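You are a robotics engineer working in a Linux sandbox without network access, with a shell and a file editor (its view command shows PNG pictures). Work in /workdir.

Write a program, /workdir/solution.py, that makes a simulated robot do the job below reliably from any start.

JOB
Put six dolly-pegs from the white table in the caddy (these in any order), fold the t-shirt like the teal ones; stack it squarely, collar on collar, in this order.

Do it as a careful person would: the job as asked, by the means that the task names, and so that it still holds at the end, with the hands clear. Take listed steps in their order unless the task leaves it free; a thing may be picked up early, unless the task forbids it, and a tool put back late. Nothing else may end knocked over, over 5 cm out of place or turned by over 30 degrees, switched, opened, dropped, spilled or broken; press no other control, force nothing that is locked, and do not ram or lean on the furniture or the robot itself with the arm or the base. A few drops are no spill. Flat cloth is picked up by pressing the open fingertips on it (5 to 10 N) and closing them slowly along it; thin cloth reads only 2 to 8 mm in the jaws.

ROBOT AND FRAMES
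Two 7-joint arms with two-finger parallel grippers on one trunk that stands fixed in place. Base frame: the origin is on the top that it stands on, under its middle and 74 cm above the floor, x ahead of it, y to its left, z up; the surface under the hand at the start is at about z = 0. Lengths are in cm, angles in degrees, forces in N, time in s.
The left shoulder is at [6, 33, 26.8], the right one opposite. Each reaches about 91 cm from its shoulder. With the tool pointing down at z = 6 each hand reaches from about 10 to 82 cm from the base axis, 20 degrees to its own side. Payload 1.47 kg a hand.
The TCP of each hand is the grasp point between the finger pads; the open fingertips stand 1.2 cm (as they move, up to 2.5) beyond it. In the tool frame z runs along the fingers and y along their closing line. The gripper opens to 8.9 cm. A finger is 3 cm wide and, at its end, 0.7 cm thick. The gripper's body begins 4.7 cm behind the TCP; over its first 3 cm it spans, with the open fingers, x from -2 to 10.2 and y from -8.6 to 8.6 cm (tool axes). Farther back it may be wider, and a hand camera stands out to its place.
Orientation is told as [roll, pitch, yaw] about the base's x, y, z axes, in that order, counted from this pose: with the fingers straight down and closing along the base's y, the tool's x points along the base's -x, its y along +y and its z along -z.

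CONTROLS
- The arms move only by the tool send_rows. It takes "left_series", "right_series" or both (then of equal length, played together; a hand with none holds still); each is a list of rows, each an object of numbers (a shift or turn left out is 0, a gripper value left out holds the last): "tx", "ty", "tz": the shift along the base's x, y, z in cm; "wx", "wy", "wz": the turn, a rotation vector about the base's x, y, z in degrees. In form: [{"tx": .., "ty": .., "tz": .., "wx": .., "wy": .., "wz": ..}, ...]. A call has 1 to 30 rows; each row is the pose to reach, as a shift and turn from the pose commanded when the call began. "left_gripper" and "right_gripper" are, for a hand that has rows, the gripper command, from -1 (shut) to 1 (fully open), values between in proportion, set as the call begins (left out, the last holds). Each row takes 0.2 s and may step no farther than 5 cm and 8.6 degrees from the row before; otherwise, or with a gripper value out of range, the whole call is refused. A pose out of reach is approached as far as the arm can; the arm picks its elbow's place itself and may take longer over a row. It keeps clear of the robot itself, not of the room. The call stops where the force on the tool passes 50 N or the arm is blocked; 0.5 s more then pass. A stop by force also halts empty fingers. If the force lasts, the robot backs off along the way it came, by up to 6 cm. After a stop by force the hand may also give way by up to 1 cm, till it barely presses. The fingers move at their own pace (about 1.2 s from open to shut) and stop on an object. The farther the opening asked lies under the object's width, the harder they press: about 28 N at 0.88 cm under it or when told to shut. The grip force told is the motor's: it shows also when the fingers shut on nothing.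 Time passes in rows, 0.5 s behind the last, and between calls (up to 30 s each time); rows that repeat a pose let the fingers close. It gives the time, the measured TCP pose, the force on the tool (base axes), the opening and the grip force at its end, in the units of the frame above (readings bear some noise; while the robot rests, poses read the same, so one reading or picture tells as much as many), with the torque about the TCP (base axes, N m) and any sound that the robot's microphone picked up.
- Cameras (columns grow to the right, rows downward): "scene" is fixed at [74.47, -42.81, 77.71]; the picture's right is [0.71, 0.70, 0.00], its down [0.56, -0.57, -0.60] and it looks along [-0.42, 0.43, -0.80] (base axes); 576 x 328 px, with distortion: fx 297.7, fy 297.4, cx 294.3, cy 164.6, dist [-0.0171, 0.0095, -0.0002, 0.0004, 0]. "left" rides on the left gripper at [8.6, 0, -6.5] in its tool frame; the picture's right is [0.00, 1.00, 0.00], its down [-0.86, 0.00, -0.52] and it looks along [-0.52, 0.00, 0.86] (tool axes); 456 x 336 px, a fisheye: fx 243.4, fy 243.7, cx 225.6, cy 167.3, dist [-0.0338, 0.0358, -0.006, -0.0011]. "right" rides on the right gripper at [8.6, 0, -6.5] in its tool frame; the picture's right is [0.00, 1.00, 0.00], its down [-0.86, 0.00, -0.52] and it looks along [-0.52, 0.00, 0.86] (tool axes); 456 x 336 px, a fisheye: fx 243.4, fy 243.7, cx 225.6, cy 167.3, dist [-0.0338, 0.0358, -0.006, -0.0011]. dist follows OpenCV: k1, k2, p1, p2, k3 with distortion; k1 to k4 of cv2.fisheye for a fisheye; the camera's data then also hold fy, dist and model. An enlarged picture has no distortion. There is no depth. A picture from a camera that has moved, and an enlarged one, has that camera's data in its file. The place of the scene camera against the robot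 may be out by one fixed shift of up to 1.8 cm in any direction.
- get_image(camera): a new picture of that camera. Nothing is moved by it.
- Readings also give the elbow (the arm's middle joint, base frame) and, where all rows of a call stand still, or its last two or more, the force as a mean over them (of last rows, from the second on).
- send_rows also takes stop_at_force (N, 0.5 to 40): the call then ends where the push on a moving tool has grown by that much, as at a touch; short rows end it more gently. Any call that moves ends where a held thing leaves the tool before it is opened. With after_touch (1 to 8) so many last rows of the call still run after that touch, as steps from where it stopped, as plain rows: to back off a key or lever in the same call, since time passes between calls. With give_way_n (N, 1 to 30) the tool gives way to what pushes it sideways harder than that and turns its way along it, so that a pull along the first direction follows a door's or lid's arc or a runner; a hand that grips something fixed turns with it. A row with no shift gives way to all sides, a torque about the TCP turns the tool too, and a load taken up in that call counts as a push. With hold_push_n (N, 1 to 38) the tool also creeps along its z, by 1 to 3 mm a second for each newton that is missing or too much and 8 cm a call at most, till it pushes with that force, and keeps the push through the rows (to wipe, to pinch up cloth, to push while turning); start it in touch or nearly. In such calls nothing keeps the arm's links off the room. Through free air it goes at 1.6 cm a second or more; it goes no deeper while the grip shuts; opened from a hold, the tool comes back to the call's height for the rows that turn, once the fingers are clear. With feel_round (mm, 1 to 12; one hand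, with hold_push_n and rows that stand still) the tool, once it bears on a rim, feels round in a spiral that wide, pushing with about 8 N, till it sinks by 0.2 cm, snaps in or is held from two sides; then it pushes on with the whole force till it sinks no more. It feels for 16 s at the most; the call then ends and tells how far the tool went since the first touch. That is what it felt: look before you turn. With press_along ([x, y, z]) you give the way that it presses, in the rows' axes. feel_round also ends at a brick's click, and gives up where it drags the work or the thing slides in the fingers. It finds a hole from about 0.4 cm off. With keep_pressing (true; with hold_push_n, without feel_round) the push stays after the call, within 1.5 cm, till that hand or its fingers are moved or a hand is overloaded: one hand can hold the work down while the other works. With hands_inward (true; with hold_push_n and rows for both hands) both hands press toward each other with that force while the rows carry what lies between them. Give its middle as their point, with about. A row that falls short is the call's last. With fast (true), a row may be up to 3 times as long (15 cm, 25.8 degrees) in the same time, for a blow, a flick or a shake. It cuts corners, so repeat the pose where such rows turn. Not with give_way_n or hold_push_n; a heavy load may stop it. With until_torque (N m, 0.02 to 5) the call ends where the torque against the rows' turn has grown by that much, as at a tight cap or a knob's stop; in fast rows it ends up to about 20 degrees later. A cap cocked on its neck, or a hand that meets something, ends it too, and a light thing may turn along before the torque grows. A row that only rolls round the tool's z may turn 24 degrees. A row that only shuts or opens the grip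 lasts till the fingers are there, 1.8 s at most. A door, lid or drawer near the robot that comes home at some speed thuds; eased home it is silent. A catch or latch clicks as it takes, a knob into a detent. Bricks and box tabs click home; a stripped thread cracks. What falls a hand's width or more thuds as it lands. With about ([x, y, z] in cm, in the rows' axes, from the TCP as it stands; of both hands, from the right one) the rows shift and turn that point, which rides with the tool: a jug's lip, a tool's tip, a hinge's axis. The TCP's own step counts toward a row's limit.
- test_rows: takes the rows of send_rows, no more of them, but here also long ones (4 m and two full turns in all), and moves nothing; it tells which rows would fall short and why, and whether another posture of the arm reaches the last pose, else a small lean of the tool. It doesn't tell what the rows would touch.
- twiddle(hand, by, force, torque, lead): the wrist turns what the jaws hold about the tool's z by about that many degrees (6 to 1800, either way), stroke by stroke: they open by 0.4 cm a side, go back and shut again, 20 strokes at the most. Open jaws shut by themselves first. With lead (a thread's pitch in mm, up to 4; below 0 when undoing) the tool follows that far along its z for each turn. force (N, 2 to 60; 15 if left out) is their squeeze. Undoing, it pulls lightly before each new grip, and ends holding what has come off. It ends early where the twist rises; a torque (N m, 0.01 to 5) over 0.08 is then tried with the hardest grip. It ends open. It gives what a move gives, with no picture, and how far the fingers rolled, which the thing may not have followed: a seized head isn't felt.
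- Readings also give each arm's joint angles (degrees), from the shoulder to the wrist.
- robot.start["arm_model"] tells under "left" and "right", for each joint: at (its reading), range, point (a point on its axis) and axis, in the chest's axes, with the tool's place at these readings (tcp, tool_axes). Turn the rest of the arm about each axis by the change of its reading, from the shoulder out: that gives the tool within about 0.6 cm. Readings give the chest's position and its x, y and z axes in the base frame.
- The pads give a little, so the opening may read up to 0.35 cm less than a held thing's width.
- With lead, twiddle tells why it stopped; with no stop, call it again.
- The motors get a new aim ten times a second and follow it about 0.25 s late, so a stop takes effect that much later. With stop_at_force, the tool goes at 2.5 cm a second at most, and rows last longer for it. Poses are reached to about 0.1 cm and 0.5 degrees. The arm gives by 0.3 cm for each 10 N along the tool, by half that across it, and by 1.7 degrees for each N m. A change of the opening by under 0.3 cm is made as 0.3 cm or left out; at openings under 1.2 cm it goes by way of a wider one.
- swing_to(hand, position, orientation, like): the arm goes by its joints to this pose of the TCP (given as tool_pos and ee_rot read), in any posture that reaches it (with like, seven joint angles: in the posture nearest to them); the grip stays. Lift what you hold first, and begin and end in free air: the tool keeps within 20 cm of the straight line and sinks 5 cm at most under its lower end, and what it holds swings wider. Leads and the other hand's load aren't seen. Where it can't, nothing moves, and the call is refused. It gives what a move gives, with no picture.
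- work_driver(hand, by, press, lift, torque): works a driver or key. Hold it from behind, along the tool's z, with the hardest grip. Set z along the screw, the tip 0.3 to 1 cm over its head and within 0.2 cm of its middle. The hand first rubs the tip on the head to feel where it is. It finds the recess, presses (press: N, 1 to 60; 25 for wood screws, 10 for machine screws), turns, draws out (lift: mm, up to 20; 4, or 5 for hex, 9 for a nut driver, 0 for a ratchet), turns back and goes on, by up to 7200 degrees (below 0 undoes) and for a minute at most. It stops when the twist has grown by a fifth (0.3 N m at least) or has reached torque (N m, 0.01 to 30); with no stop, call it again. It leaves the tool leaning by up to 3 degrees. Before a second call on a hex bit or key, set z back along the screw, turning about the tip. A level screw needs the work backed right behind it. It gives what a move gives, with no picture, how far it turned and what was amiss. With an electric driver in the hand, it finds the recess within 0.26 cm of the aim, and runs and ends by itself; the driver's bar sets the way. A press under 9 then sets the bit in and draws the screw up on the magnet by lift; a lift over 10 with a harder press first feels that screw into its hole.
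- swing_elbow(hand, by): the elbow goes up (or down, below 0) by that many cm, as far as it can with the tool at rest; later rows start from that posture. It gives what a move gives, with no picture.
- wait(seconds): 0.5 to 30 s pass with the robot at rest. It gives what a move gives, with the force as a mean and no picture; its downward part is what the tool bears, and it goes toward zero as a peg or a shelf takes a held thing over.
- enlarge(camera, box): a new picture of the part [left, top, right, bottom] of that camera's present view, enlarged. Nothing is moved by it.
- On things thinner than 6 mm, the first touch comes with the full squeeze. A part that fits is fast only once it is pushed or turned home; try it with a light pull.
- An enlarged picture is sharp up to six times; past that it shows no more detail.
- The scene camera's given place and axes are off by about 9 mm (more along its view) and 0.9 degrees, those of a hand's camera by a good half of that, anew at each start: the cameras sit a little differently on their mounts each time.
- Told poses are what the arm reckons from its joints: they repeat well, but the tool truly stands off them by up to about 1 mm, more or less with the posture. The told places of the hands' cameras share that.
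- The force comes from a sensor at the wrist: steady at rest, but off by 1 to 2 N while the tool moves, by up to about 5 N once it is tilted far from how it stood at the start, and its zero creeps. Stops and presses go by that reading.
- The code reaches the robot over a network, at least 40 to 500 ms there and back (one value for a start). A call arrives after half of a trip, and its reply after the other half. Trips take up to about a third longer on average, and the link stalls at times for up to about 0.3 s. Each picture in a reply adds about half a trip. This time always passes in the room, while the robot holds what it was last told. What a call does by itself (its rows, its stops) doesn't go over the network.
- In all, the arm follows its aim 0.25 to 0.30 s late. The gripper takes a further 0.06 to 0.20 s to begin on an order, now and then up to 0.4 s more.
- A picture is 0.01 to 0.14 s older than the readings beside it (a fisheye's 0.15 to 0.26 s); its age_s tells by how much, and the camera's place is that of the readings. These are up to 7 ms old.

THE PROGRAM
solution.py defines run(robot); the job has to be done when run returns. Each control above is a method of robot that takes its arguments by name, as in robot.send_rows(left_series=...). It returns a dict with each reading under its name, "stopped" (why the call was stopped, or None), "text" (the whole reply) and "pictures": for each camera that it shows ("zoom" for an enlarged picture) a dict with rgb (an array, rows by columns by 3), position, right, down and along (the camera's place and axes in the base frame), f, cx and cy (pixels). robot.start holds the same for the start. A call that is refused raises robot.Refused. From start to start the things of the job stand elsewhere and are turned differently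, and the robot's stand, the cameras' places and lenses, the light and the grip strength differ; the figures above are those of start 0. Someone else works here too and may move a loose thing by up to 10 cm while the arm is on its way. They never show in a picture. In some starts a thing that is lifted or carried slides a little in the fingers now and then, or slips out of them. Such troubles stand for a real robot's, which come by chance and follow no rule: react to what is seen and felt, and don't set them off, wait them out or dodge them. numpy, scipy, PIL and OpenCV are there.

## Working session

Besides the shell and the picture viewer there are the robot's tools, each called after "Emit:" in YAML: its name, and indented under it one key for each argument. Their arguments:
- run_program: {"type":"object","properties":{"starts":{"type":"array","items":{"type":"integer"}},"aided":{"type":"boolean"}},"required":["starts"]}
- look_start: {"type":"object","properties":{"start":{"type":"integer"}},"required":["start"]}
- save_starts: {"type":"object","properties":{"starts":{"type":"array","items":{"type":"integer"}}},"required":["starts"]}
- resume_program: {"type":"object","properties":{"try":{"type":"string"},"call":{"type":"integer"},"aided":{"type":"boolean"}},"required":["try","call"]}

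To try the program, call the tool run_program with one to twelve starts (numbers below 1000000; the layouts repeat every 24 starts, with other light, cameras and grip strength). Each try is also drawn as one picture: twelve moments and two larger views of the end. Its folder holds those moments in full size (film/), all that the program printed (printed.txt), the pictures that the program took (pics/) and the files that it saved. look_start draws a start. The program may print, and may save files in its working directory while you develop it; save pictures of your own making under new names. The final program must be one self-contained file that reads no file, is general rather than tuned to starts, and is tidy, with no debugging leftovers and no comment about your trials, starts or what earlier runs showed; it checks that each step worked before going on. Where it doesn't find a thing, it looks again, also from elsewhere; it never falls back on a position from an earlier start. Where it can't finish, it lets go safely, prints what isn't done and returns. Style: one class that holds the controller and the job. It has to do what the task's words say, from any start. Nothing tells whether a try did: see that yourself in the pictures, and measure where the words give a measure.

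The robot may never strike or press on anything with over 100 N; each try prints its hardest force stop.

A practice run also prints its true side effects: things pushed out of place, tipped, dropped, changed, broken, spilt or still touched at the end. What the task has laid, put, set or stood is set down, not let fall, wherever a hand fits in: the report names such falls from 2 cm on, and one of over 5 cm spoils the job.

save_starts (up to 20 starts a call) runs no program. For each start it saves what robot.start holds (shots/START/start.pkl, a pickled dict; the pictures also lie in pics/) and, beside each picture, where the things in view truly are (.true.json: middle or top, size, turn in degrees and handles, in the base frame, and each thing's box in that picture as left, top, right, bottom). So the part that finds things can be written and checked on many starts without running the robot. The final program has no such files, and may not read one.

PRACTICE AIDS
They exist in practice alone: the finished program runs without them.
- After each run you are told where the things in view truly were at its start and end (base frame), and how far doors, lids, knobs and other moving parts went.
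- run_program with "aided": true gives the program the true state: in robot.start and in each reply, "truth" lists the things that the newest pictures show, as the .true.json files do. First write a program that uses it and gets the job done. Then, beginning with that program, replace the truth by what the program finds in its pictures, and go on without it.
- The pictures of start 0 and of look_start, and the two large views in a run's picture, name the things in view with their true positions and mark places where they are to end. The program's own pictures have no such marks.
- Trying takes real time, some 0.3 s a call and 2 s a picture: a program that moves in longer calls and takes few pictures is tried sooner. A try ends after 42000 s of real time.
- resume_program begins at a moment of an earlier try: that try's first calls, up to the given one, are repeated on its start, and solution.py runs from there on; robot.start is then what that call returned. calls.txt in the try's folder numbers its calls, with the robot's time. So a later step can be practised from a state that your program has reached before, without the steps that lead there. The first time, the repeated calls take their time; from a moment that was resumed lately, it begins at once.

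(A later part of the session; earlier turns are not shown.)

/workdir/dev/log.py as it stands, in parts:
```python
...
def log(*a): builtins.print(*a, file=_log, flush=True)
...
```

```bash
cd /workdir; cat src/5_cloth.py src/6_main.py
```

```text
    # ---------------------------------------------------------------------- pile

    def pushes(self, pile, lengths, lean):
        """Ways to slide the pile along an arc with two fingertips against one of its sides.

        Gives, for each, the pile's places on the way, the left hand's poses and a cost.
        """
        face, slip, bend, length = np.array(list(product(
            range(0, 360, 90), range(-32, 33, 4), np.linspace(-1.2, 1.2, 7), lengths))).T[..., None]
        gone = length * np.linspace(0, 1, 5)
        turned = bend * gone
        chords = (gone * np.sinc(turned / 360))[..., None] * unit(pile[2] + face + slip + turned / 2)
        places = pile + np.dstack([chords, turned])
        facing = places + np.dstack([0 * chords, face + 0 * turned])
        depth, reach = (np.where(face % 180, *PILE_SIZE[::order]) / 2 for order in (-1, 1))
        # The fingers stand either side of the line along which the push has to act.
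        aside = np.clip(-depth * np.tan(np.radians(slip)) - 1.1 * bend, 5.5 - reach, reach - 5.5)
        poses = withdrawn(pose(beside(facing, -depth - 1.4, aside), 1.05, facing[..., 2] + 180, lean), -1.3)
        behind = poses[:, [0, -1]] + np.pad(2.5 * unit(poses[:, [0, -1], 3]), ((0, 0), (0, 0), (0, 4)))
        poses = np.concatenate([behind[:, :1], poses, behind[:, 1:]], 1)
        return places, poses, ((slip / 22) ** 2 + 0.02 * np.abs(turned[:, -1:]))[:, 0]

    def push_room(self, poses):
        way = np.concatenate([raised(poses[:, :1], 11), poses[:, [0, 3, -2]]], 1)
        return np.minimum(self.ease({LEFT: way}), self.room_by_caddy(poses[:, 0]))

    def push(self, poses, kind):
        """Makes one push; False if the pile was not where it had been seen."""
        if not (self.go_alone(LEFT, raised(poses[0], 11)) and self.in_place(LEFT, kind, PILE_HEIGHT + 3)):
            return False
        down = self.move({LEFT: poses[0]}, step=0.5, stop_at_force=5)
        if down:
            self.move({LEFT: poses[1]}, step=0.6)
            self.move({LEFT: poses[2:]}, step=1.4)
        self.move({LEFT: raised(self.pose_of(LEFT), 12)})
        return down

    def berths(self, pile):
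        """Pushes after which both hands can lay the shirt on the pile: its places, the poses, the costs."""
        places, poses, costs = self.pushes(pile, np.arange(0, 43, 3.0), 0)
        length = np.linalg.norm(places[:, -1, :2] - pile[:2], axis=1)
        keep = ((np.linalg.norm(places[:, -1, :2] - self.base[RIGHT], axis=1) < 90)
                & (np.linalg.norm(places[:, -1, :2] - self.base[LEFT], axis=1) > 22)
                & (self.on_table(spread(places[:, -1], PILE_SIZE)).min(1) > -2)
                & ((length > 0) | (costs == 0)))
        places, poses, costs, length = places[keep], poses[keep], costs[keep], length[keep]
        room = np.minimum(self.ease(self.laying(places[:, -1:])),
                          np.where(length > 0, self.push_room(poses), np.inf))
        costs += 0.1 * length + (length > 0) + np.maximum(3 - room, 0)
        order = np.argsort(costs)
        order = order[room[order] > 0]
        return places[order], poses[order], costs[order]

    def plan_berth(self, strips, strip_costs):
        """The best pair of a place for the strip and a push of the pile that keeps clear of it."""
        size, plans = [self.seen["shirt"].size[0], STRIP_WIDTH], []
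        for places, poses, cost in zip(*self.berths(self.seen["pile"].place)):
            if plans and cost + strip_costs.min() > plans[-1][0]:
                break
            room = apart(strips[:, None], size, places, PILE_SIZE).min(1)
            costs = cost + strip_costs + 0.7 * np.maximum(5 - room, 0) + 100 * (room < 1.5)
            if not plans or costs.min() < plans[-1][0]:
                plans.append((costs.min(), strips[costs.argmin()], places[-1], poses))
        if not plans or plans[-1][0] > 100:
            raise RuntimeError("there is no room to fold the shirt onto the pile")
        return plans[-1][1:]

    def fetch_pile(self):
        """Slides the pile to where both hands can lay the shirt on it."""
        pile = self.measure("pile", self.seen["pile"].place, 42)
        for _ in range(4):
            if self.ease(self.laying(pile.place)) > 0:
                return
            _, berth, poses = self.plan_berth(self.seen["strip"].place[None], np.zeros(1))
            pushed = self.push(poses, "pile")
            if pushed and self.pile_home is None:
                self.pile_home = pile.place
            pile = self.measure("pile", berth if pushed else pile.place, 42)
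        raise RuntimeError("the pile could not be brought within reach of both hands")

    def return_pile(self):
        """Slides the pile, with whatever lies on it, back to where it was."""
        kind = "stack" if "stack" in self.seen else "pile"
        for _ in range(5):
            if self.pile_home is None:
                return
            pile = self.seen[kind].place

            def miss(places):
                off = places - self.pile_home
                return np.hypot(np.linalg.norm(off[..., :2], axis=-1), wrap(off[..., 2]) / 6)

            if miss(pile) < 2.5:
                return
            places, poses, costs = self.pushes(pile, np.arange(1, 45, 1.0), 25)
            best = np.argsort(miss(places[:, -1]) + 0.3 * costs)[:400]
            best = best[self.push_room(poses[best]) > 0]
            if not len(best):
                break
            self.measure(kind, places[best[0], -1] if self.push(poses[best[0]], kind) else pile, 44)
        raise RuntimeError("the pile is not quite back in its place")

    # --------------------------------------------------------------------- shirt

    def on_table(self, points):
        """How far points lie within the area that is known to be table, because things lay there."""
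        hull = ConvexHull(self.table_marks).equations
        return -(points @ hull[:, :2].T + hull[:, 2]).max(-1)

    def side_holds(self, place, across, z, slack=0.0):
        """Both hands on one line along the shirt: the left at the hem, the right at the shoulder."""
        half = self.seen["shirt"].size[0] / 2
        return {hand: pose(beside(place, along, across), z, place[..., 2] + 180)
                for hand, along in ((LEFT, half - HEM_IN - slack / 2), (RIGHT, SHOULDER_IN - half + slack / 2))}

    @staticmethod
    def middle_holds(place, along, z, slack=0.0, lean=0.0):
        """Both hands on one line across the strip, one at either edge, their wrists leaning outward."""
        return {hand: pose(beside(place, along, SIDE[hand] * (STRIP_WIDTH - 2 * EDGE_IN - slack) / 2), z,
                           place[..., 2] + 90, lean * SIDE[hand]) for hand in HANDS}

    def lifting(self, strip):
        """The way that lifts the shirt by its side until it hangs over the strip's place."""
        shirt = self.seen["shirt"]
        places = shirt.place + (strip - shirt.place) * np.array([[0.05], [0.35], [1]])
        return self.side_holds(places, np.array([2, 3.5, 3.5]) - SIDE_IN,
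                               np.array([10, 24, shirt.size[1] / 2 + SIDE_IN + 0.8]), -0.5)

    def zigzag(self, strip):
        """The way that lays the far sleeve down, turns back over it and ends on the near sleeve."""
        hanging = self.seen["shirt"].size[1] / 2 + SIDE_IN
        return self.side_holds(strip, np.array([3.5, REVERSAL - 0.5, 0]) - SIDE_IN + 0.5,
                               np.array([hanging - 0.9, REVERSAL, 1]), -0.5)

    def picking(self, strip):
        """The way that lifts the strip by its middle; the wrists lean outward as it rises."""
        return self.middle_holds(strip, MIDDLE, np.array([1.2, 10, PILE_HEIGHT + LAY_HEIGHT[0]]),
                                 np.array([0, -0.3, -0.3]), np.array([5, LEAN / 2, LEAN]))

    def laying(self, pile):
        """The way that sets the hanging strip's ends on the pile's collar end and lays it over the pile."""
        return self.middle_holds(pile, np.array(LAY_ALONG), PILE_HEIGHT + np.array(LAY_HEIGHT), -0.3, LEAN)

    def plan_strip(self):
        """Where to lay the strip so that both folds can be made."""
        shirt, caddy = self.seen["shirt"], self.seen["caddy"]
        size = [shirt.size[0], STRIP_WIDTH]
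        strips = shirt.place + list(product(range(-12, 19, 2), range(-27, 22, 3), range(10, 101, 10)))
        room = np.min([self.on_table(spread(strips, size)).min(1) + 4,
                       apart(strips, size, caddy.place, caddy.size) - 2,
                       (gap(strips[:, None], size, self.posts[:, :2]) - self.posts[:, 3]).min(1) - 3], 0)
        strips, room = strips[room > 0], room[room > 0]
        for way in (self.zigzag, self.lifting, self.picking):
            room = np.minimum(room, self.ease(way(strips[:, None])))
            strips, room = strips[room > 0], room[room > 0]
            if not len(strips):
                raise RuntimeError("there is no room to fold the shirt")
        change = strips - shirt.place
        costs = 0.08 * np.linalg.norm(change[:, :2], axis=1) + 0.03 * np.abs(change[:, 2] - 35)
        return self.plan_berth(strips, costs + np.maximum(3 - room, 0))[0]

    def hover(self, holds, opening):
        """Brings both hands over their holds, one after the other from their own sides."""
        for hand in HANDS:
            self.park(hand)
        self.grip(HANDS, opening)
        outward = {hand: np.r_[6 * unit(bearing(holds[hand][:2] - holds[OTHER[hand]][:2])), 13, 0, 0, 0]
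                   for hand in HANDS}
        if not all(self.swing(hand, holds[hand] + outward[hand]) for hand in HANDS):
            raise RuntimeError("the hands could not be brought to the shirt")

    def pinch(self, holds, opening, least):
        """Presses the open fingertips on the cloth and shuts them along it; True if both got a fold."""
        self.move({hand: [raised(holds[hand], 5), holds[hand]] for hand in HANDS}, step=2.5)
        rest = {hand: self.now[hand + "_ft_force"][2] for hand in HANDS}
        press = dict(hold_push_n=PINCH_FORCE, press_along=[0, 0, -1])
        for _ in range(4):
            self.grip(HANDS, opening, rows=3, **press)
            if all(self.now[hand + "_ft_force"][2] - rest[hand] > 0.6 * PINCH_FORCE for hand in HANDS):
                break
        self.grip(HANDS, 0, rows=2, **press)
        self.holding.update(HANDS)
        if self.holds_cloth(least):
            return True
        self.let_go(opening)
        return False

    def holds_cloth(self, least):
        return all(self.opening(hand) > least for hand in HANDS)

    def let_go(self, opening=3.0, away=(0, 0)):
        """Opens both hands a little and lifts them clear of the cloth."""
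        self.grip(HANDS, opening)
        self.holding.clear()
        here = {hand: self.pose_of(hand) for hand in HANDS}
        self.move({hand: here[hand] + [[*away, 5, 0, 0, 0], [*away, 14, 0, 0, 0]] for hand in HANDS})

    def fold_sides(self):
        """Turns the spread shirt into a strip with both sides tucked under."""
        pile = self.measure("pile", self.search("pile", LEFT).centre, 42)
        self.table_marks += [*spread(pile.place, pile.size), *self.seen["shirt"].outline[::5],
                             *spread(self.seen["caddy"].place, self.seen["caddy"].size)]
        for _ in range(4):
            shirt = self.measure("shirt", self.seen["shirt"].centre, 60, yaw=self.seen["shirt"].place[2] + 180)
            strip = self.plan_strip()
            holds = self.side_holds(shirt.place, -SIDE_IN, 0.7)
            self.hover(holds, 3)
            if all(self.in_place(hand, "shirt", 1) for hand in HANDS) and self.pinch(holds, 3, 0.2):
                break
        else:
            raise RuntimeError("the shirt could not be picked up")
        self.move(self.lifting(strip))
        self.grip(HANDS, 0)
        if not self.holds_cloth(0.15):
            raise RuntimeError("the shirt slipped out of the fingers")
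        self.move(self.zigzag(strip), step=3)
        self.let_go(away=unit(strip[2] - 90))
        self.measure("strip", strip, 50, yaw=strip[2] + 90)

    def fold_onto_pile(self):
        """Lifts the strip across its middle and lays it, halved, onto the pile."""
        for _ in range(4):
            strip = self.seen["strip"].place
            picking = self.picking(strip)
            holds = {hand: picking[hand][0] for hand in HANDS}
            self.hover(holds, MIDDLE_OPENING)
            if self.in_place(LEFT, "strip", 2) and self.pinch(holds, MIDDLE_OPENING, 0.5):
                break
            self.measure("strip", strip, 50, yaw=strip[2] + 90)
        else:
            raise RuntimeError("the strip could not be picked up")
        pile = self.seen["pile"].place
        laying = self.laying(pile)
        self.move({hand: [*picking[hand][1:], laying[hand][0]] for hand in HANDS}, step=3)
        self.grip(HANDS, 0)
        if not self.holds_cloth(0.2):
            raise RuntimeError("the strip slipped out of the fingers")
        self.move({hand: laying[hand][1:] for hand in HANDS}, step=3)
        self.let_go(away=unit(pile[2]))
        self.measure("stack", pile, 44)

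    # ----------------------------------------------------------------------- job

    def survey(self):
        """Finds the shirt and calibrates both hands' cameras on its print."""
        self.park(RIGHT)
        self.search("print", LEFT)
        self.calibrate(LEFT)
        self.measure("shirt", self.seen["print"].centre + [3, 0], 60, yaw=180)
        self.calibrate(RIGHT)
        self.pegs.clear()

    def work(self):
        self.survey()
        self.put_pegs_away()
        self.fold_sides()
        self.fetch_pile()
        self.fold_onto_pile()
        self.return_pile()
        for hand in HANDS:
            self.park(hand)


def run(robot):
    Laundry(robot).work()
```

```bash
cd /workdir; cat src/3_eye.py
```

```text
    # -------------------------------------------------------------------- vision

    def picture(self, hand):
        picture = self.robot.get_image(camera=hand)["pictures"][hand]
        return self.classify(hand, picture)

    @staticmethod
    def classify(hand, picture):
        """Adds a mask for each kind of thing, at twice the size, by its colour against the table's."""
        rgb = cv2.GaussianBlur(cv2.resize(picture["rgb"].astype(np.float32), None, fx=2, fy=2), (0, 0), 1.4)
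        sample = rgb[::6, ::6].reshape(-1, 3)
        grey = sample[sample.min(1) > 0.72 * sample.max(1)]
        white = np.median(grey[grey.sum(1) >= 0.8 * np.percentile(grey.sum(1), 95)], 0)
        tone = np.log((rgb + 4) / (white + 4))
        red, blue, light = tone[..., 0] - tone[..., 1], tone[..., 2] - tone[..., 1], tone.mean(2)
        shirt = (red > 0.19) & (red - blue > 0.44)
        vivid = cv2.dilate((red - blue > 0.72).astype(np.uint8), np.ones((11, 11))) > 0
        masks = {
            "shirt": shirt,
            "print": (red > 0.25) & (blue > -0.1),
            "pile": (red < -0.28) & (blue < 0.2) & (blue > -0.15),
            "caddy": (red < -0.17) & (blue > 0.22) & (blue - red > 0.42),
            "peg": (red > 0.04) & (blue < -0.05) & (red - blue > 0.15) & (light > -1.1) & ~vivid,
            "table": (np.abs(red) < 0.08) & (np.abs(blue) < 0.12) & (light > -0.55)}
        return dict(picture, hand=hand, **{kind: mask.astype(np.uint8) for kind, mask in masks.items()})

    def on_plane(self, picture, pixels, z, mount=None):
        """Where the rays through mask pixels meet the level z."""
        mount = self.mount[picture["hand"]] if mount is None else mount
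        axes = np.array([picture["right"], picture["down"], picture["along"]], float).T
        eye = picture["position"] + axes @ mount[:3]
        axes = axes @ Rotation.from_rotvec(mount[3:], degrees=True).as_matrix()
        flat = (pixels / 2 - 0.25 - [picture["cx"], picture["cy"]]) / [picture["f"], picture["fy"]]
        radius = np.linalg.norm(flat, axis=1) + 1e-9
        slopes = np.linspace(0, 1.3, 200)
        slope = np.interp(radius, slopes * np.polyval([*picture["dist"][::-1], 1], slopes ** 2), slopes)
        rays = np.column_stack([flat * (np.sin(slope) / radius)[:, None], np.cos(slope)]) @ axes.T
        return eye[:2] + rays[:, :2] * (z - eye[2]) / np.minimum(rays[:, 2:], -0.05)

    def blobs(self, picture, kind, z, least, most):
        """Patches of one kind whose area at the level z lies between least and most."""
        mask = cv2.morphologyEx(picture[kind], cv2.MORPH_CLOSE, np.ones((5, 5)))
        for contour in cv2.findContours(mask, cv2.RETR_EXTERNAL, cv2.CHAIN_APPROX_NONE)[0]:
            if len(contour) < 30:
                continue
            pixels = contour[:, 0]
            outline = self.on_plane(picture, pixels, z)
            moments = cv2.moments(outline.astype(np.float32))
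            if least < moments["m00"] < most:
                whole = (pixels.min() > 2 and pixels[:, 0].max() < mask.shape[1] - 3
                         and pixels[:, 1].max() < 2 * CLEAR_ROWS)
                yield SimpleNamespace(
                    pixels=pixels, outline=outline, area=moments["m00"], whole=whole,
                    centre=np.array([moments["m10"], moments["m01"]]) / moments["m00"])

    def fit_box(self, picture, blob, bottom, top):
        """Gives a blob the place and size (length, width) of the upright box that it shows."""
        layers = [self.on_plane(picture, blob.pixels, z) for z in (top, bottom)]
        _, (first, second), angle = cv2.minAreaRect(layers[0].astype(np.float32))
        frame = np.array([0, 0, wrap(angle + 90 * (second > first), 180)])
        layers = relative(frame, np.array(layers))
        low, high = layers.min(1).max(0), layers.max(1).min(0)
        blob.place = np.r_[beside(frame, *(low + high) / 2), frame[2]]
        blob.size = high - low
        return blob

    def spot_peg(self, picture):
        """Peg-sized wooden things with bare table, or the shirt, around them."""
        for blob in self.blobs(picture, "peg", PEG_WIDTH / 2, 4, 24):
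            self.fit_box(picture, blob, 0.4, 1.3)
            patch = cv2.fillConvexPoly(np.zeros_like(picture["peg"]), cv2.convexHull(blob.pixels), 1)
            reach = int(0.3 * np.sqrt(patch.sum())) + 3
            inner = cv2.dilate(patch, np.ones((3, 3)), iterations=reach)
            ring = cv2.dilate(inner, np.ones((3, 3)), iterations=reach) > inner
            blob.on_cloth = picture["shirt"][ring].mean() > 0.3
            if (abs(blob.size[0] - PEG_LENGTH) < 1.6 and blob.size[1] < 2.8
                    and (picture["table"] | picture["shirt"])[ring].mean() > 0.5):
                yield blob

    def spot_caddy(self, picture):
        """The caddy, and the area that its contents cover."""
        for blob in self.blobs(picture, "caddy", CADDY_HEIGHT, 90, 400):
            inside = cv2.fillPoly(np.zeros_like(picture["caddy"]), [blob.pixels], 1) > 0
            blob.contents = blob.area * (1 - picture["caddy"][inside].mean())
            yield self.fit_box(picture, blob, 0.5, CADDY_HEIGHT)

    def spot_pile(self, picture):
        """The pile; its collar end is the one with a notch."""
        for blob in self.blobs(picture, "pile", PILE_HEIGHT, 250, 700):
            self.fit_box(picture, blob, 1.0, PILE_HEIGHT - 0.5)
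            along, across = relative(blob.place, blob.outline).T
            middle = along[np.abs(across) < 2]
            if (along.max() - middle.max()) - (middle.min() - along.min()) > 0.6:
                blob.place[2] += 180
            yield blob

    def spot_shirt(self, picture):
        """The spread shirt: its heading is its line of symmetry, away from the sleeves."""
        for blob in self.blobs(picture, "shirt", 0.3, 1000, 3000):
            outline = cKDTree(blob.outline)

            def mismatch(heading):
                frame = np.r_[blob.centre, heading]
                along, across = relative(frame, blob.outline[::4]).T
                return outline.query(beside(frame, along, -across))[0].mean()

            heading = min(np.arange(-90, 90, 4), key=mismatch)
            frame = np.r_[blob.centre, min(heading + np.arange(-3, 3, 0.2), key=mismatch)]
            along, across = relative(frame, blob.outline).T
            if along[np.abs(across) > 0.9 * across.max()].mean() > 0:
                frame[2] += 180
                along, across = -along, -across
            blob.place = np.r_[beside(frame, (along.min() + along.max()) / 2), frame[2]]
            blob.size = np.array([np.ptp(along), np.ptp(across)])
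            blob.skew = mismatch(frame[2])
            yield blob

    def spot_strip(self, picture):
        for blob in self.blobs(picture, "shirt", 1.0, 450, 1400):
            yield self.fit_box(picture, blob, 0.8, 1.2)

    def spot_stack(self, picture):
        """The folded shirt on top of the pile."""
        for blob in self.blobs(picture, "shirt", PILE_HEIGHT + 1.5, 200, 900):
            yield self.fit_box(picture, blob, PILE_HEIGHT + 0.5, PILE_HEIGHT + 1.5)

    def spot_print(self, picture):
        return self.blobs(picture, "print", 0.4, 15, 45)

    def viewpoints(self, hand, target, height, turn=180, aside=0.0):
        """Reachable poses that show a point of the table, the most nearly overhead first.

        turn is the hand's yaw from the arm's own direction; aside is how far, in camera
        heights, the camera stands to one side of the point.
        """
        azimuth = bearing(target - self.base[hand])
        yaw = azimuth + turn
        out, lower, tilt = np.array(list(product(np.arange(-28, 29, 4), (1, 0.85, 0.7), (0, -8)))).T
        eye = target + np.outer(out, unit(azimuth)) + aside * height * unit(yaw + 90)
        ahead = (target - eye) @ unit(yaw)
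        pitch = 17 + tilt - np.degrees(np.arctan2(ahead, height * lower))
        poses = pose(eye, height * lower, yaw, pitch)
        poses[:, :3] -= turn_of(poses).apply(TOOL_DOWN @ CAMERA)
        usable = ((self.ease({hand: poses[:, None]}) > 0.5) & (poses[:, 2] > 9) & (np.abs(out) < 0.9 * height)
                  & ((poses[:, :2] - self.base[hand]) @ unit(azimuth) > 10))
        order = np.argsort(np.abs(out) + 40 * (1 - lower) - tilt / 2)
        return poses[order[usable[order]]]

    def look(self, hand, target, height, **options):
        """A picture of a point of the table, or None if the hand cannot get one."""
        if self.opening(hand) < FULL_OPENING - 1 and hand not in self.holding:
            self.grip([hand], FULL_OPENING)
        for viewpoint in self.viewpoints(hand, target, height, **options)[:3]:
            if self.go_alone(hand, viewpoint):
                return self.picture(hand)
        return None

    @staticmethod
    def nearest(blobs, point, within):
        near = [blob for blob in blobs if np.linalg.norm(blob.centre - point) < within]
        return min(near, key=lambda blob: np.linalg.norm(blob.centre - point), default=None)

    def measure(self, kind, near, height, hand=LEFT, yaw=None):
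        """Looks from above at a thing until it is seen whole.

        near is a point, or a place whose heading tells which way round the thing lies.
        """
        target = near[:2]
        for eye, turn, scale in ((hand, 0, 1), (hand, 0, 1.1), (hand, -40, 1.2), (OTHER[hand], 0, 1.1),
                                 (hand, 40, 1.2), (OTHER[hand], -40, 1.2)):
            turn += 180 if yaw is None else yaw - bearing(target - self.base[eye])
            picture = self.look(eye, target, height * scale, turn=turn)
            blob = picture and self.nearest(getattr(self, "spot_" + kind)(picture), target, 22)
            if blob and blob.whole:
                if len(near) == 3:
                    quarters = round((near[2] - blob.place[2]) / 90)
                    blob.place[2] += 90 * quarters
                    blob.size = np.roll(blob.size, quarters)
                self.seen[kind] = blob
                return blob
            if blob:
                target = blob.centre
        raise RuntimeError(f"the {kind} could not be seen")

    def in_place(self, hand, kind, top):
        """Whether a thing, as a hand sees it now, still lies within the outline last measured."""
        picture, hull = self.picture(hand), ConvexHull(self.seen[kind].outline).equations
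        mask = picture["shirt" if kind in ("strip", "stack") else kind]
        contours = cv2.findContours(mask, cv2.RETR_EXTERNAL, cv2.CHAIN_APPROX_NONE)[0]
        if not contours:
            return False
        pixels = max(contours, key=cv2.contourArea)[:, 0]
        outside = np.min([(self.on_plane(picture, pixels, z) @ hull[:, :2].T + hull[:, 2]).max(1)
                          for z in np.linspace(0, top, 6)], 0)
        return np.mean(outside > 1.0) < 0.03

    def calibrate(self, hand):
        """Finds how a hand's camera sits on its mount from several views of the shirt's print."""
        target, sights = self.seen["print"].centre, []
        for turn, height, aside in ((100, 21, 0), (110, 42, 0.4), (180, 42, -0.4),
                                    (180, 21, 0.4), (260, 21, -0.2), (250, 42, 0.2)):
            picture = self.look(hand, target, height, turn=turn, aside=aside)
            blob = picture and self.nearest(self.spot_print(picture), target, 5)
            if blob and blob.whole:
                sights.append((picture, blob))
        if len(sights) >= 3:
            self.mount[hand] = self.fit_mount(sights)

    def fit_mount(self, sights):
        def residuals(mount):
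            centres = []
            for picture, blob in sights:
                outline = self.on_plane(picture, blob.pixels, 0.4, mount)
                after = np.roll(outline, 1, 0)
                weights = outline[:, 0] * after[:, 1] - outline[:, 1] * after[:, 0]
                centres.append(weights @ (outline + after) / (3 * weights.sum()))
            return np.r_[(centres - np.mean(centres, 0)).ravel() / 0.08, mount / 0.35]

        return least_squares(residuals, np.zeros(6), loss="soft_l1", f_scale=2).x

    def sweep(self, hand):
        """Pictures of all the table within a hand's reach, the middle of the table first."""
        for inward, radius in ((40, 54), (0, 54), (55, 24), (-5, 24), (-40, 48), (-65, 26), (105, 26)):
            picture = self.look(hand, self.base[hand] + radius * unit(-SIDE[hand] * inward), 46)
            if picture:
                self.take_stock(picture)
                yield picture

    def take_stock(self, picture):
        """Notes the things within reach that a picture shows."""
        for kind in ("print", "pile", "caddy", "peg"):
            for blob in getattr(self, "spot_" + kind)(picture):
                if np.linalg.norm(blob.centre - self.base[picture["hand"]]) > 88:
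                    continue
                if kind != "peg":
                    self.seen.setdefault(kind, blob)
                elif blob.whole and not self.nearest(self.pegs, blob.centre, 2.5):
                    self.pegs.append(blob)

    def search(self, kind, hand):
        """Sweeps the table until a thing has been seen."""
        for eye in (hand, OTHER[hand]):
            if kind in self.seen or any(kind in self.seen for _ in self.sweep(eye)):
                return self.seen[kind]
        raise RuntimeError(f"no {kind} was found")
```

```bash
cd /workdir; cat src/4_pegs.py; cat dev/log.py dev/t3.py dev/lay.py dev/mk2.sh dev/ed.py; cat /tmp/d.py
```

```text
    # ---------------------------------------------------------------------- pegs

    @staticmethod
    def approach(poses):
        """The way down to poses: along the fingers, then straight down past the caddy's rim."""
        return np.stack([withdrawn(raised(poses, 5.5), 6), raised(poses, 5.5), poses], -2)

    def room_by_caddy(self, poses):
        """The room between the caddy and a hand at rows of poses."""
        caddy, axes = self.seen["caddy"], turn_of(poses).as_matrix() @ TOOL_DOWN
        balls = poses[:, None, :3] + HAND_BALLS[:, :3] @ axes.transpose(0, 2, 1)
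        outside = np.maximum(gap(caddy.place, caddy.size, balls[..., :2]), 0)
        above = np.maximum(balls[..., 2] - CADDY_HEIGHT, 0)
        return (np.hypot(outside, above) - HAND_BALLS[:, 3]).min(1) + 0.5

    def peg_holds(self, hand, place, floor, in_caddy=False):
        """Poses that hold a peg lying at a place, by pitch and then by roll and way round, with their costs."""
        pitch, roll, flip = np.meshgrid((0, -8, 10, 20, 28), (0, 10, -10, 20, -20), (0, 180), indexing="ij")
        height = 0.25 + 1.5 * np.abs(np.sin(np.radians(pitch))) + 2.0 * np.abs(np.sin(np.radians(roll)))
        poses = pose(place[:2], floor + height, place[2] + flip, pitch, roll).reshape(-1, 6)
        room = self.ease({hand: self.approach(poses)})
        if in_caddy:
            room[np.abs(poses[:, 5]) > 15] = -9
        else:
            room = np.minimum(room, self.room_by_caddy(poses))
        cost = (2 * height ** 2).ravel() + np.maximum(2.5 - room, 0) + 100 * (room < 0)
        return poses.reshape(5, -1, 6), cost.reshape(5, -1)

    def slot(self, number, heading):
        """The place and the floor of a peg's slot in the caddy: two layers of three."""
        frame = self.seen["caddy"].place + [0, 0, heading]
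        spacing = 2.7 if number < 3 and heading == 0 else 3.05
        return (np.r_[beside(frame, 0.0, spacing * (0, 1, -1)[number % 3]), frame[2]],
                CADDY_FLOOR + PEG_WIDTH * (number >= 3))

    def next_slot(self, skip=0):
        """The layers cross each other as squarely as the right arm's reach allows."""
        number = min(self.pegs_in, PEG_COUNT - 1)
        if len(self.layers) <= number // 3:
            headings = self.layers[0] + np.array([90, 60, -60, 35, -35, 0]) if self.layers else (90, 0)
            costs = [max(self.peg_holds(RIGHT, *self.slot(number + n, heading), True)[1].min()
                         for n in range(3))
                     + 0.6 * rank for rank, heading in enumerate(headings)]
            self.layers.append(headings[np.argmin(costs)])
        return self.slot(number - number % 3 + (number + skip) % 3, self.layers[number // 3])

    def spare_place(self):
        """A free place that both hands reach, for passing a peg from one to the other."""
        spots = np.array(list(product(np.arange(28, 56, 3.0), np.arange(-30, 1, 3.0))))
        room = np.min([gap(thing.place, thing.size, spots)
                       for thing in [self.seen["caddy"], self.seen["shirt"], *self.pegs]], 0)
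        room -= np.maximum(np.linalg.norm(spots - self.base[LEFT], axis=1) - 66, 0)
        return np.r_[spots[room.argmax()], 0]

    def plan_peg(self, peg):
        """The hand, its pose at the peg, its pose where the peg goes, and whether that is the caddy."""
        plans = []
        for hand in HANDS:
            picks, pick_costs = self.peg_holds(hand, peg.place, 0.6 * peg.on_cloth)
            for in_caddy, goal in ((True, self.next_slot()), (False, (self.spare_place(), 0))):
                puts, put_costs = self.peg_holds(hand, *goal, in_caddy)
                costs = pick_costs.min(1) + put_costs.min(1) + 0.5 * (hand == LEFT) + 30 * (not in_caddy)
                row = costs.argmin()
                plans.append((costs[row], hand, picks[row, pick_costs[row].argmin()],
                              puts[row, put_costs[row].argmin()], in_caddy))
        cost, *plan = min(plans, key=lambda plan: plan[0])
        if cost > 100:
            raise RuntimeError("a peg is out of reach")
        return plan

    def holds_peg(self, hand):
        if not 0.9 < self.opening(hand) < 2.4:
            self.holding.discard(hand)
        return hand in self.holding

    def take_peg(self, peg):
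        """Picks a peg up, looking again from close above it; its plan, or None if that failed."""
        for _ in range(4):
            hand, pick, put, in_caddy = self.plan_peg(peg)
            self.grip([hand], FULL_OPENING)
            close = (self.go_alone(hand, self.approach(pick)[0])
                     and self.nearest(self.spot_peg(self.picture(hand)), peg.centre, 1.5))
            if close and abs(wrap(close.place[2] - pick[3], 180)) < 12:
                break
            peg = self.measure("peg", peg.centre, 30, hand)
        else:
            return None
        self.table_marks.append(close.centre)
        self.pegs = [other for other in self.pegs if np.linalg.norm(other.centre - close.centre) > 2]
        pick[:2], pick[3] = close.place[:2], pick[3] + wrap(close.place[2] - pick[3], 180)
        way = self.approach(pick)
        if (self.move({hand: [way[1], raised(pick, 2.5)]}, step=2, opening=3.4)
                and self.move({hand: pick}, step=0.4, stop_at_force=5)):
            self.grip([hand], 0)
            self.holding.add(hand)
            if not self.holds_peg(hand):
                self.grip([hand], 3.4)
        self.move({hand: way[1::-1]}, step=2.5)
        return (hand, put, in_caddy) if self.holds_peg(hand) else None

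    def set_peg_down(self, hand, put, in_caddy):
        """Carries the held peg over, lowers it until it touches and lets go; True if it got there."""
        taken = 0
        for _ in range(6):
            way = self.approach(put)
            arrived = self.go_alone(hand, way[0])
            if not self.holds_peg(hand):
                return False
            if arrived and (not in_caddy or self.in_place(hand, "caddy", CADDY_HEIGHT)):
                if self.move({hand: [way[1], raised(put, 2.2)]}, step=1, stop_at_force=6):
                    depth = self.next_slot()[1] - CADDY_FLOOR if in_caddy else 0
                    self.move({hand: raised(put, -depth - 0.1)}, step=0.25, stop_at_force=3.5)
                settled = self.pose_of(hand)[2] < put[2] + (1.0 if taken < 2 else 2.0)
                if self.holds_peg(hand) and settled:
                    self.holding.discard(hand)
                    self.grip([hand], 2.3)
                    self.move({hand: way[1::-1]}, step=2)
                    return True
                self.move({hand: way[1::-1]}, step=2.5)
                taken += 1
            self.measure("caddy", self.seen["caddy"].place, 34, hand)
            goal = self.next_slot(taken) if in_caddy else (self.spare_place(), 0)
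            puts, costs = self.peg_holds(hand, *goal, in_caddy)
            row = np.abs(puts[:, 0, 4] - put[4]).argmin()
            put = puts[row, costs[row].argmin()]
        raise RuntimeError("a peg could not be set down")

    def put_pegs_away(self):
        """Stows pegs until a sweep of the table shows none."""
        self.measure("caddy", self.search("caddy", RIGHT).centre, 34, RIGHT)
        for _ in range(4 * PEG_COUNT):
            for hand in (RIGHT,) if self.pegs_in == PEG_COUNT else (RIGHT, LEFT):
                if self.pegs or any(self.pegs for _ in self.sweep(hand)):
                    break
            else:
                break
            try:
                held = self.take_peg(self.pegs.pop(0))
            except RuntimeError:
                continue
            if held:
                before = self.seen["caddy"]
                arrived = self.set_peg_down(*held)
                after = self.measure("caddy", before.place, 34, held[0])
                self.pegs_in += bool(arrived and held[2] or after.contents > before.contents + 5)
        if self.pegs or self.pegs_in < PEG_COUNT:
            print(f"Not done: only {self.pegs_in} of {PEG_COUNT} pegs are known to be in the caddy.")



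# ---- development logging
import builtins, time, traceback
_log = open("log.txt", "w"); _t0 = time.time()
np.set_printoptions(precision=2, suppress=True, linewidth=220)
def log(*a): builtins.print(*a, file=_log, flush=True)
def print(*a): log("PRINT", *a); builtins.print(*a)
def _state(J):
    n = J.now
    return f"[{time.time()-_t0:4.0f} t={n['clock']:.0f}] " + " | ".join(f"{h[0]} {J.pose_of(h).round(1)} F{n[h+'_ft_force']} w{n[h+'_gripper_width']} g{n[h+'_gripper_force']}" for h in HANDS) + (f" STOP {n['stopped']}" if n.get('stopped') else "")
def _brief(v):
    if isinstance(v, SimpleNamespace): return {k: (np.round(x, 2).tolist() if k != 'whole' else bool(x)) for k, x in vars(v).items() if k not in ('pixels', 'outline')}
    if isinstance(v, np.ndarray): return v.round(1).tolist() if v.size < 14 else v.shape
    if isinstance(v, (list, tuple)): return [_brief(x) for x in v]
    if isinstance(v, dict): return {k: _brief(x) for k, x in v.items()} if 'rgb' not in v else 'pic'
    return v
def _wrap(name, state=False, args=True):
    f = getattr(Laundry, name)
    def g(self, *a, **k):
        r = f(self, *a, **k)
        log(name, _brief(a) if args else '', '->', _brief(r), _state(self) if state else '')
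        return r
    setattr(Laundry, name, g)
for _n in dir(Laundry):
    if _n in ('measure', 'plan_peg', 'caddy_in_place', 'take_peg', 'set_peg_down', 'fit_mount', 'search') or _n.startswith(('plan_', 'check_')): _wrap(_n, args=_n not in ('fit_mount', 'take_peg', 'plan_peg'))
_send = Laundry.send
def _s(self, rows, opening=None, **o):
    r = _send(self, rows, opening, **o); log('  send', len(next(iter(rows.values()))), opening, {k: v for k, v in o.items()}, _state(self))
    if 'short' in self.now['text']: log('   TEXT', self.now['text'][:400])
    return r
Laundry.send = _s
_swing = Laundry.swing
def _sw(self, hand, goal):
    r = _swing(self, hand, goal); log('  swing', hand, goal.round(1), 'ok' if r else 'FAILED ' + _state(self), np.round(self.now[hand + '_joint angles']), ('STOP ' + self.now['stopped']) if self.now.get('stopped') else '')
    return r
Laundry.swing = _sw
_pic = Laundry.picture
def _p(self, hand):
    rep = self.robot.get_image(camera=hand); self.truth = rep.get('truth') or []; self.npic = getattr(self, 'npic', 0) + 1
    log('  pic', hand, self.npic)
    return self.classify(hand, rep['pictures'][hand])
Laundry.picture = _p
_run = run
def run(robot):
    try: _run(robot)
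    except Exception: log(traceback.format_exc()); raise
import sys,time,glob; sys.path.insert(0,'/workdir/dev'); from lay import layouts
exec(''.join(open(f).read() for f in sorted(glob.glob('/workdir/src/[1-6]_*.py'))))
np.set_printoptions(precision=0,suppress=True,linewidth=200)
def world(Lo):
    J=Laundry(SimpleNamespace(start=Lo['st'])); mk=lambda p,sz:SimpleNamespace(place=p,centre=p[:2],size=np.array(sz),on_cloth=False)
    J.seen=dict(caddy=mk(Lo['caddy'],[15,13]),shirt=mk(Lo['shirt'],[44.6,51.3]),pile=mk(Lo['pile'],[21.5,17.7]))
    sh=Lo['shirt']; J.table_marks+=[*Lo['pegs'][:,:2],*spread(Lo['pile'],[21.5,17.7]),*spread(Lo['caddy'],[15,13]),*beside(sh,np.array([22.3,22.3,-12,-12,-22.3,-22.3]),np.array([16.6,-16.6,25.5,-25.5,7,-7]))]
    return J
if __name__=='__main__':
  for s,Lo in layouts().items():
    if Lo['caddy'] is None or Lo['pile'] is None or (len(sys.argv)>1 and str(s) not in sys.argv[1:]): continue
    J=world(Lo); t=time.time(); sh=Lo['shirt']
    try:
        strip=J.plan_strip(); t1=time.time()-t
        _,berth,poses=J.plan_berth(strip[None],np.zeros(1))
        J.pile_home=Lo['pile']; places,ps,costs=J.pushes(berth,np.arange(1,45,1.),25); off=places[:,-1]-Lo['pile']; miss=np.hypot(np.linalg.norm(off[:,:2],axis=1),off[:,2]/6)
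        best=np.argsort(miss+.3*costs)[:400]; ok=best[J.push_room(ps[best])>0]
        print(s,'shirt',sh,'strip',strip,'pile',Lo['pile'],'berth',berth,'gap %.1f'%apart(strip,[44.6,18],berth,PILE_SIZE),'ease grip %.1f lift %.1f zig %.1f pick %.1f lay %.1f push %.1f'%(J.ease(J.side_holds(sh,-SIDE_IN,np.array([.7,13]))).min(),J.ease(J.lifting(strip)).min(),J.ease(J.zigzag(strip)).min(),J.ease(J.picking(strip)),J.ease(J.laying(berth)).min(),J.push_room(poses[None])[0]),'back %.1f'%(miss[ok[0]] if len(ok) else -1),'t %.1f %.1f'%(t1,time.time()-t-t1))
    except RuntimeError as e: print(s,e)
import json,glob,pickle,numpy as np,re,ast
def layouts():
    out={}
    for s in range(24):
        th={}
        for f in glob.glob(f'/workdir/shots/{s}/pics/*.true.json'):
            for t in json.load(open(f))['things']:
                if 'centre' in t: th[(t['name'],tuple(t['centre']))]=t
        for d in glob.glob(f'/workdir/runs/*_start{s}/data.pkl'):
            for t in pickle.load(open(d,'rb'))[0]:
                if 'centre' in t: th[(t['name'],tuple(t['centre']))]=t
        for d in glob.glob(f'/workdir/runs/009_start{s}/log.txt'):
            t=ast.literal_eval(open(d).read().split('\n')[1]); th[(t['name'],tuple(t['centre']))]=t
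        T=list(th.values()); g=lambda n:[t for t in T if n in t['name']]
        sh=g('orange')[0]; oc=np.array(sh['own_corners'])[:,:2]; neck=np.array(sh['neck'][:2]); hem=(oc[0]+oc[1])/2; a=(hem-neck)/np.linalg.norm(hem-neck)
        teal=sorted(g('teal'),key=lambda t:-t['centre'][2]); c=g('caddy')
        out[s]=dict(shirt=np.r_[neck+21*a,np.degrees(np.arctan2(a[1],a[0]))],pile=np.r_[teal[0]['centre'][:2],teal[0]['yaw']-90] if teal else None,
            caddy=np.r_[c[0]['centre'][:2],c[0]['yaw']] if c else None,pegs=np.array([[*t['centre'][:2],t['yaw']+90] for t in g('peg')]),
            st=pickle.load(open(f'/workdir/shots/{s}/start.pkl','rb')))
    out[14].update(pile=np.array([31.1,63.1,0]),caddy=np.array([14.5,-15.3,8.]))
    out[19].update(pile=np.array([26.9,64.8,26]),caddy=np.array([3.1,-14.3,-5.]))
    return out
#!/bin/bash
cd /workdir; cat src/[1-6]_*.py "$@" > solution.py; python3 -m py_compile solution.py
def sub(f,a,b,c=1):
    f='/workdir/src/'+f; s=open(f).read(); assert a in s,(f,a); open(f,'w').write(s.replace(a,b,c))
def between(f,a,b,new):
    f='/workdir/src/'+f; s=open(f).read(); i=s.index(a); j=s.index(b,i) if b else len(s); open(f,'w').write(s[:i]+new+s[j:])
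import sys; sys.path.insert(0,'/workdir/dev'); from t3 import *
Ls=layouts(); J=world(Ls[0])
def terms(ways):
    B=[]
    for hand,poses in ways.items():
        poses=poses.reshape(-1,6); a,miss=J.postures(hand,poses); balls,radii=J.body(hand,a); B.append(balls)
        tp=np.linalg.norm(balls[:,5:,None]-J.posts[:,:3],axis=3)
        for i in range(len(poses)): print('  ',hand[0],poses[i,:4],'q',a[i],'miss %.1f elbowx %.1f posts %.1f'%(miss[i],balls[i,1,0],(tp[i]-radii[5:,None]-J.posts[:,3]).min()))
    if len(B)==2: print('   apart',(np.linalg.norm(B[0][:,:,None]-B[1][:,None],axis=3)-radii-radii[:,None]).min((1,2)))
if __name__=='__main__':
  for P in ([42,22,0],[48,32,0],[44,36,-25],[38,34,-27]):
    print(P); terms(J.laying(np.array(P,float)))
  for z in (6,27):
    print('z',z,[(r,J.postures('right',pose(J.base['right']+r*unit(50),z,90)[None])[0][0,3].round()) for r in range(64,86,2)])
```

View /workdir/start0/pics/000_scene.png

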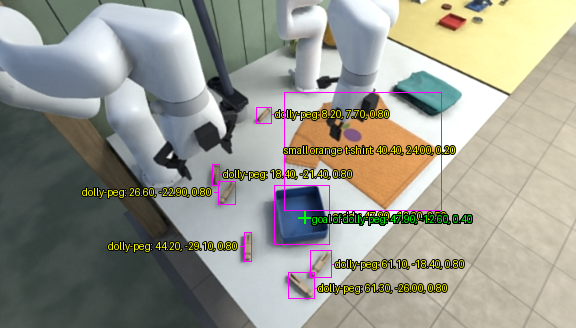

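```bash
cd /workdir; time python3 dev/t3.py; ls runs | tr '\n' ' '
```

```text
0 there is no room to fold the shirt onto the pile
1 shirt [47. 16. -3.] strip [41. 13.  7.] pile [37. 59. 25.] berth [40. 41.  3.] gap 8.5 ease grip 3.3 lift 0.6 zig 0.8 pick 0.6 lay 4.1 push 11.7 back 0.0 t 1.9 1.2
2 there is no room to fold the shirt onto the pile
3 shirt [46. 24. -0.] strip [42. 15. 10.] pile [47. 64. 33.] berth [46. 38.  1.] gap 1.7 ease grip 1.7 lift 0.4 zig 0.9 pick 0.6 lay 3.7 push 14.2 back 0.0 t 1.5 0.9
4 shirt [48. 19.  1.] strip [46.  1. 61.] pile [ 53.  60. -15.] berth [47. 40. -7.] gap 4.9 ease grip 3.3 lift 4.5 zig 4.4 pick 2.2 lay 3.7 push 9.5 back 0.0 t 2.3 1.2
5 shirt [41. 24. -0.] strip [41. -0. 50.] pile [49. 63. 33.] berth [46. 37.  1.] gap 4.6 ease grip 3.9 lift 1.3 zig 1.1 pick 0.5 lay 4.7 push 13.3 back 0.0 t 1.8 0.8
6 shirt [39. 24. -1.] strip [43.  3. 69.] pile [ 38.  62. -12.] berth [36. 45.  2.] gap 8.4 ease grip 4.3 lift 6.2 zig 3.7 pick 1.6 lay 3.9 push 6.1 back 0.0 t 2.0 1.1
7 shirt [46. 23. -1.] strip [44. 20. 19.] pile [33. 67. 18.] berth [35. 46.  1.] gap 6.3 ease grip 1.7 lift 0.5 zig 1.4 pick 0.4 lay 3.4 push 10.8 back 0.0 t 2.0 1.0
8 shirt [43. 24.  2.] strip [45. -0. 52.] pile [37. 64. 18.] berth [38. 46. -4.] gap 13.2 ease grip 4.0 lift 2.9 zig 3.5 pick 2.0 lay 3.1 push 12.7 back 0.0 t 2.4 1.1
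9 shirt [40. 19. -3.] strip [48. -5. 67.] pile [53. 63. 29.] berth [53. 33. -7.] gap 5.1 ease grip 5.3 lift 3.8 zig 0.1 pick 0.9 lay 4.8 push 12.4 back 0.0 t 2.2 0.8
10 shirt [41. 25.  1.] strip [47. -2. 61.] pile [35. 65. 10.] berth [34. 47.  3.] gap 16.8 ease grip 3.7 lift 2.8 zig 2.4 pick 2.2 lay 3.0 push 10.5 back 0.0 t 1.8 1.1
11 shirt [46. 19. -0.] strip [42. 16. 10.] pile [42. 64. -9.] berth [41. 43. -1.] gap 6.6 ease grip 3.7 lift 1.1 zig 0.4 pick 0.7 lay 3.3 push 7.9 back 0.0 t 2.1 1.1
12 shirt [46. 19. -0.] strip [48.  1. 60.] pile [57. 56.  2.] berth [ 52.  39. -12.] gap 4.0 ease grip 3.7 lift 2.3 zig 4.7 pick 1.0 lay 3.3 push 9.6 back 0.0 t 2.2 1.0
13 there is no room to fold the shirt onto the pile
14 shirt [35. 16.  3.] strip [43.  1. 73.] pile [31. 63.  0.] berth [32. 48.  0.] gap 13.7 ease grip 6.3 lift 7.6 zig 1.6 pick 2.2 lay 2.9 push 7.1 back 0.0 t 1.7 1.1
15 shirt [46. 19. -0.] strip [42. 16. 10.] pile [ 47.  58. -20.] berth [44. 43. -8.] gap 5.1 ease grip 3.7 lift 1.1 zig 0.4 pick 0.7 lay 3.3 push 7.0 back 0.0 t 2.0 1.3
16 shirt [40. 19.  1.] strip [44. -2. 51.] pile [47. 62. 27.] berth [47. 38. -2.] gap 7.5 ease grip 6.7 lift 1.6 zig 2.0 pick 2.2 lay 3.7 push 16.1 back 0.0 t 2.1 0.9
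17 there is no room to fold the shirt onto the pile
19 shirt [ 39.  20. -10.] strip [41. -1. 60.] pile [27. 65. 26.] berth [32. 48.  4.] gap 15.8 ease grip 3.1 lift 2.7 zig 2.2 pick 2.2 lay 2.9 push 9.0 back 0.0 t 2.1 1.0
20 shirt [46. 19. -0.] strip [42. 16. 10.] pile [49. 60.  2.] berth [43. 43. -5.] gap 5.0 ease grip 3.7 lift 1.2 zig 0.4 pick 0.7 lay 3.9 push 13.0 back 0.0 t 1.5 1.0
21 there is no room to fold the shirt
003_start11 004_start11 005_start10 006_start10 006_start15 006_start6 007_start10 007_start15 007_start16 007_start20 007_start5 007_start6 008_start0 008_start10 008_start11 008_start15 008_start16 008_start20 008_start5 008_start6 009_start0 009_start10 009_start11 009_start15 009_start16 009_start20 009_start22 009_start4 009_start5 009_start6 009_start7 009_start9 010_start0 010_start1 010_start12 010_start13 010_start17 010_start2 010_start21 010_start3 010_start4 010_start5 010_start6 010_start8 011_start0 011_start12 011_start14 011_start17 011_start19 011_start21 011_start3 011_start4 011_start5 011_start7 011_start8 011_start9 012_start0 
real	0m56.651s
user	0m53.231s
sys	0m1.678s
```

```bash
cd /workdir; python3 - <<'E'
s=open('dev/log.py').read()
s=s.replace("{k: (np.round(x, 2).tolist() if k != 'whole' else bool(x)) for k, x in vars(v).items() if k not in ('pixels', 'outline')}","{k: np.round(np.asarray(x, float), 2).tolist() for k, x in vars(v).items() if k not in ('pixels', 'outline')}")
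s=s.replace("'caddy_in_place', ","'in_place', 'push', 'pinch', 'fold_sides', 'fetch_pile', 'fold_onto_pile', 'return_pile', 'put_pegs_away', ").replace("('fit_mount', 'take_peg', 'plan_peg')","('fit_mount', 'take_peg', 'plan_peg', 'pinch', 'push', 'plan_berth')")
s=s.replace("""_run = run
def run(robot):
""","""_run = run
def run(robot):
    _st = robot.swing_to
    def st(**k):
        try: return _st(**k)
        except robot.Refused as e: log('   REFUSED', str(e)[:200]); raise
    try: robot.swing_to = st
    except Exception: pass
""")
open('dev/log.py','w').write(s)
E
bash dev/mk2.sh dev/log.py; cat dev/sheet.py dev/ov.py dev/pick.py
```

```text
import sys,glob,os
from PIL import Image, ImageDraw
# sheet.py rundir [first] [cols] [width] [filter]
d=sys.argv[1]; d=d if os.path.isdir(d) else sorted(glob.glob(f'/workdir/runs/{d}*'))[-1]
first=sys.argv[2] if len(sys.argv)>2 else '1'; cols=int(sys.argv[3]) if len(sys.argv)>3 else 4; w=int(sys.argv[4]) if len(sys.argv)>4 else 440
flt=sys.argv[5] if len(sys.argv)>5 else ''
a,b=(map(int,first.split('-')) if '-' in first else (int(first),9999))
fs=[f for f in sorted(glob.glob(d+'/pics/*.png')) if a<=int(os.path.basename(f).split('_')[0])<=b and flt in os.path.basename(f)]
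ims=[Image.open(f).convert('RGB') for f in fs]; ims=[i.resize((w,int(i.height*w/i.width)),Image.LANCZOS) for i in ims]
h=max(i.height for i in ims); W=Image.new('RGB',(w*cols,h*((len(ims)+cols-1)//cols)))
for k,(i,f) in enumerate(zip(ims,fs)):
    ImageDraw.Draw(i).text((3,3),os.path.basename(f),fill=(255,255,0)); W.paste(i,(w*(k%cols),h*(k//cols)))
W.save('/tmp/o.png'); print(W.size,len(fs))
import sys,glob,os; sys.path.insert(0,'/workdir/dev')
from cam import *
# ov.py x0,x1,y0,y1,scale,z cols  run:cam:idx ...
v=list(map(float,sys.argv[1].split(','))); b=v[:4]; s=v[4]; z=v[5]; cols=int(sys.argv[2]); ims=[]
if os.path.exists('/tmp/o.png'): os.remove('/tmp/o.png')
for a in sys.argv[3:]:
    r,c,i=a.split(':'); d=sorted(glob.glob(f'/workdir/runs/{r}*'))[0]
    f=sorted(glob.glob(f'{d}/pics/*_{c}.png'))[int(i)]
    im=grid(ortho(load(f),*b,s=s,z=z),*b,s,5); cv2.putText(im,r+' '+os.path.basename(f),(20,im.shape[0]-8),0,.45,(255,255,255)); ims.append(im)
while len(ims)%cols: ims.append(ims[0]*0)
Image.fromarray(np.vstack([np.hstack(ims[i:i+cols]) for i in range(0,len(ims),cols)])).save('/tmp/o.png')
import sys,glob,os
from PIL import Image, ImageDraw
# pick.py cols width run:cam:idx[,idx..] ...
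if os.path.exists('/tmp/o.png'): os.remove('/tmp/o.png')
cols=int(sys.argv[1]); w=int(sys.argv[2]); ims=[]
for a in sys.argv[3:]:
    r,c,ii=a.split(':'); d='/workdir/runs/'+r
    if not os.path.isdir(d): d=sorted(glob.glob(d+'*'))[0]
    fs=sorted(glob.glob(f'{d}/pics/*_{c}.png'))
    for i in ii.split(','):
        f=fs[int(i)]; im=Image.open(f).convert('RGB'); k=min(w/im.width,w*.75/im.height); im=im.resize((int(im.width*k),int(im.height*k)),Image.LANCZOS)
        ImageDraw.Draw(im).text((3,3),r+' '+os.path.basename(f),fill=(255,255,0)); ims.append(im)
h=max(i.height for i in ims); W=Image.new('RGB',(w*cols,h*((len(ims)+cols-1)//cols)))
for k,i in enumerate(ims): W.paste(i,(w*(k%cols),h*(k//cols)))
W.save('/tmp/o.png')
```

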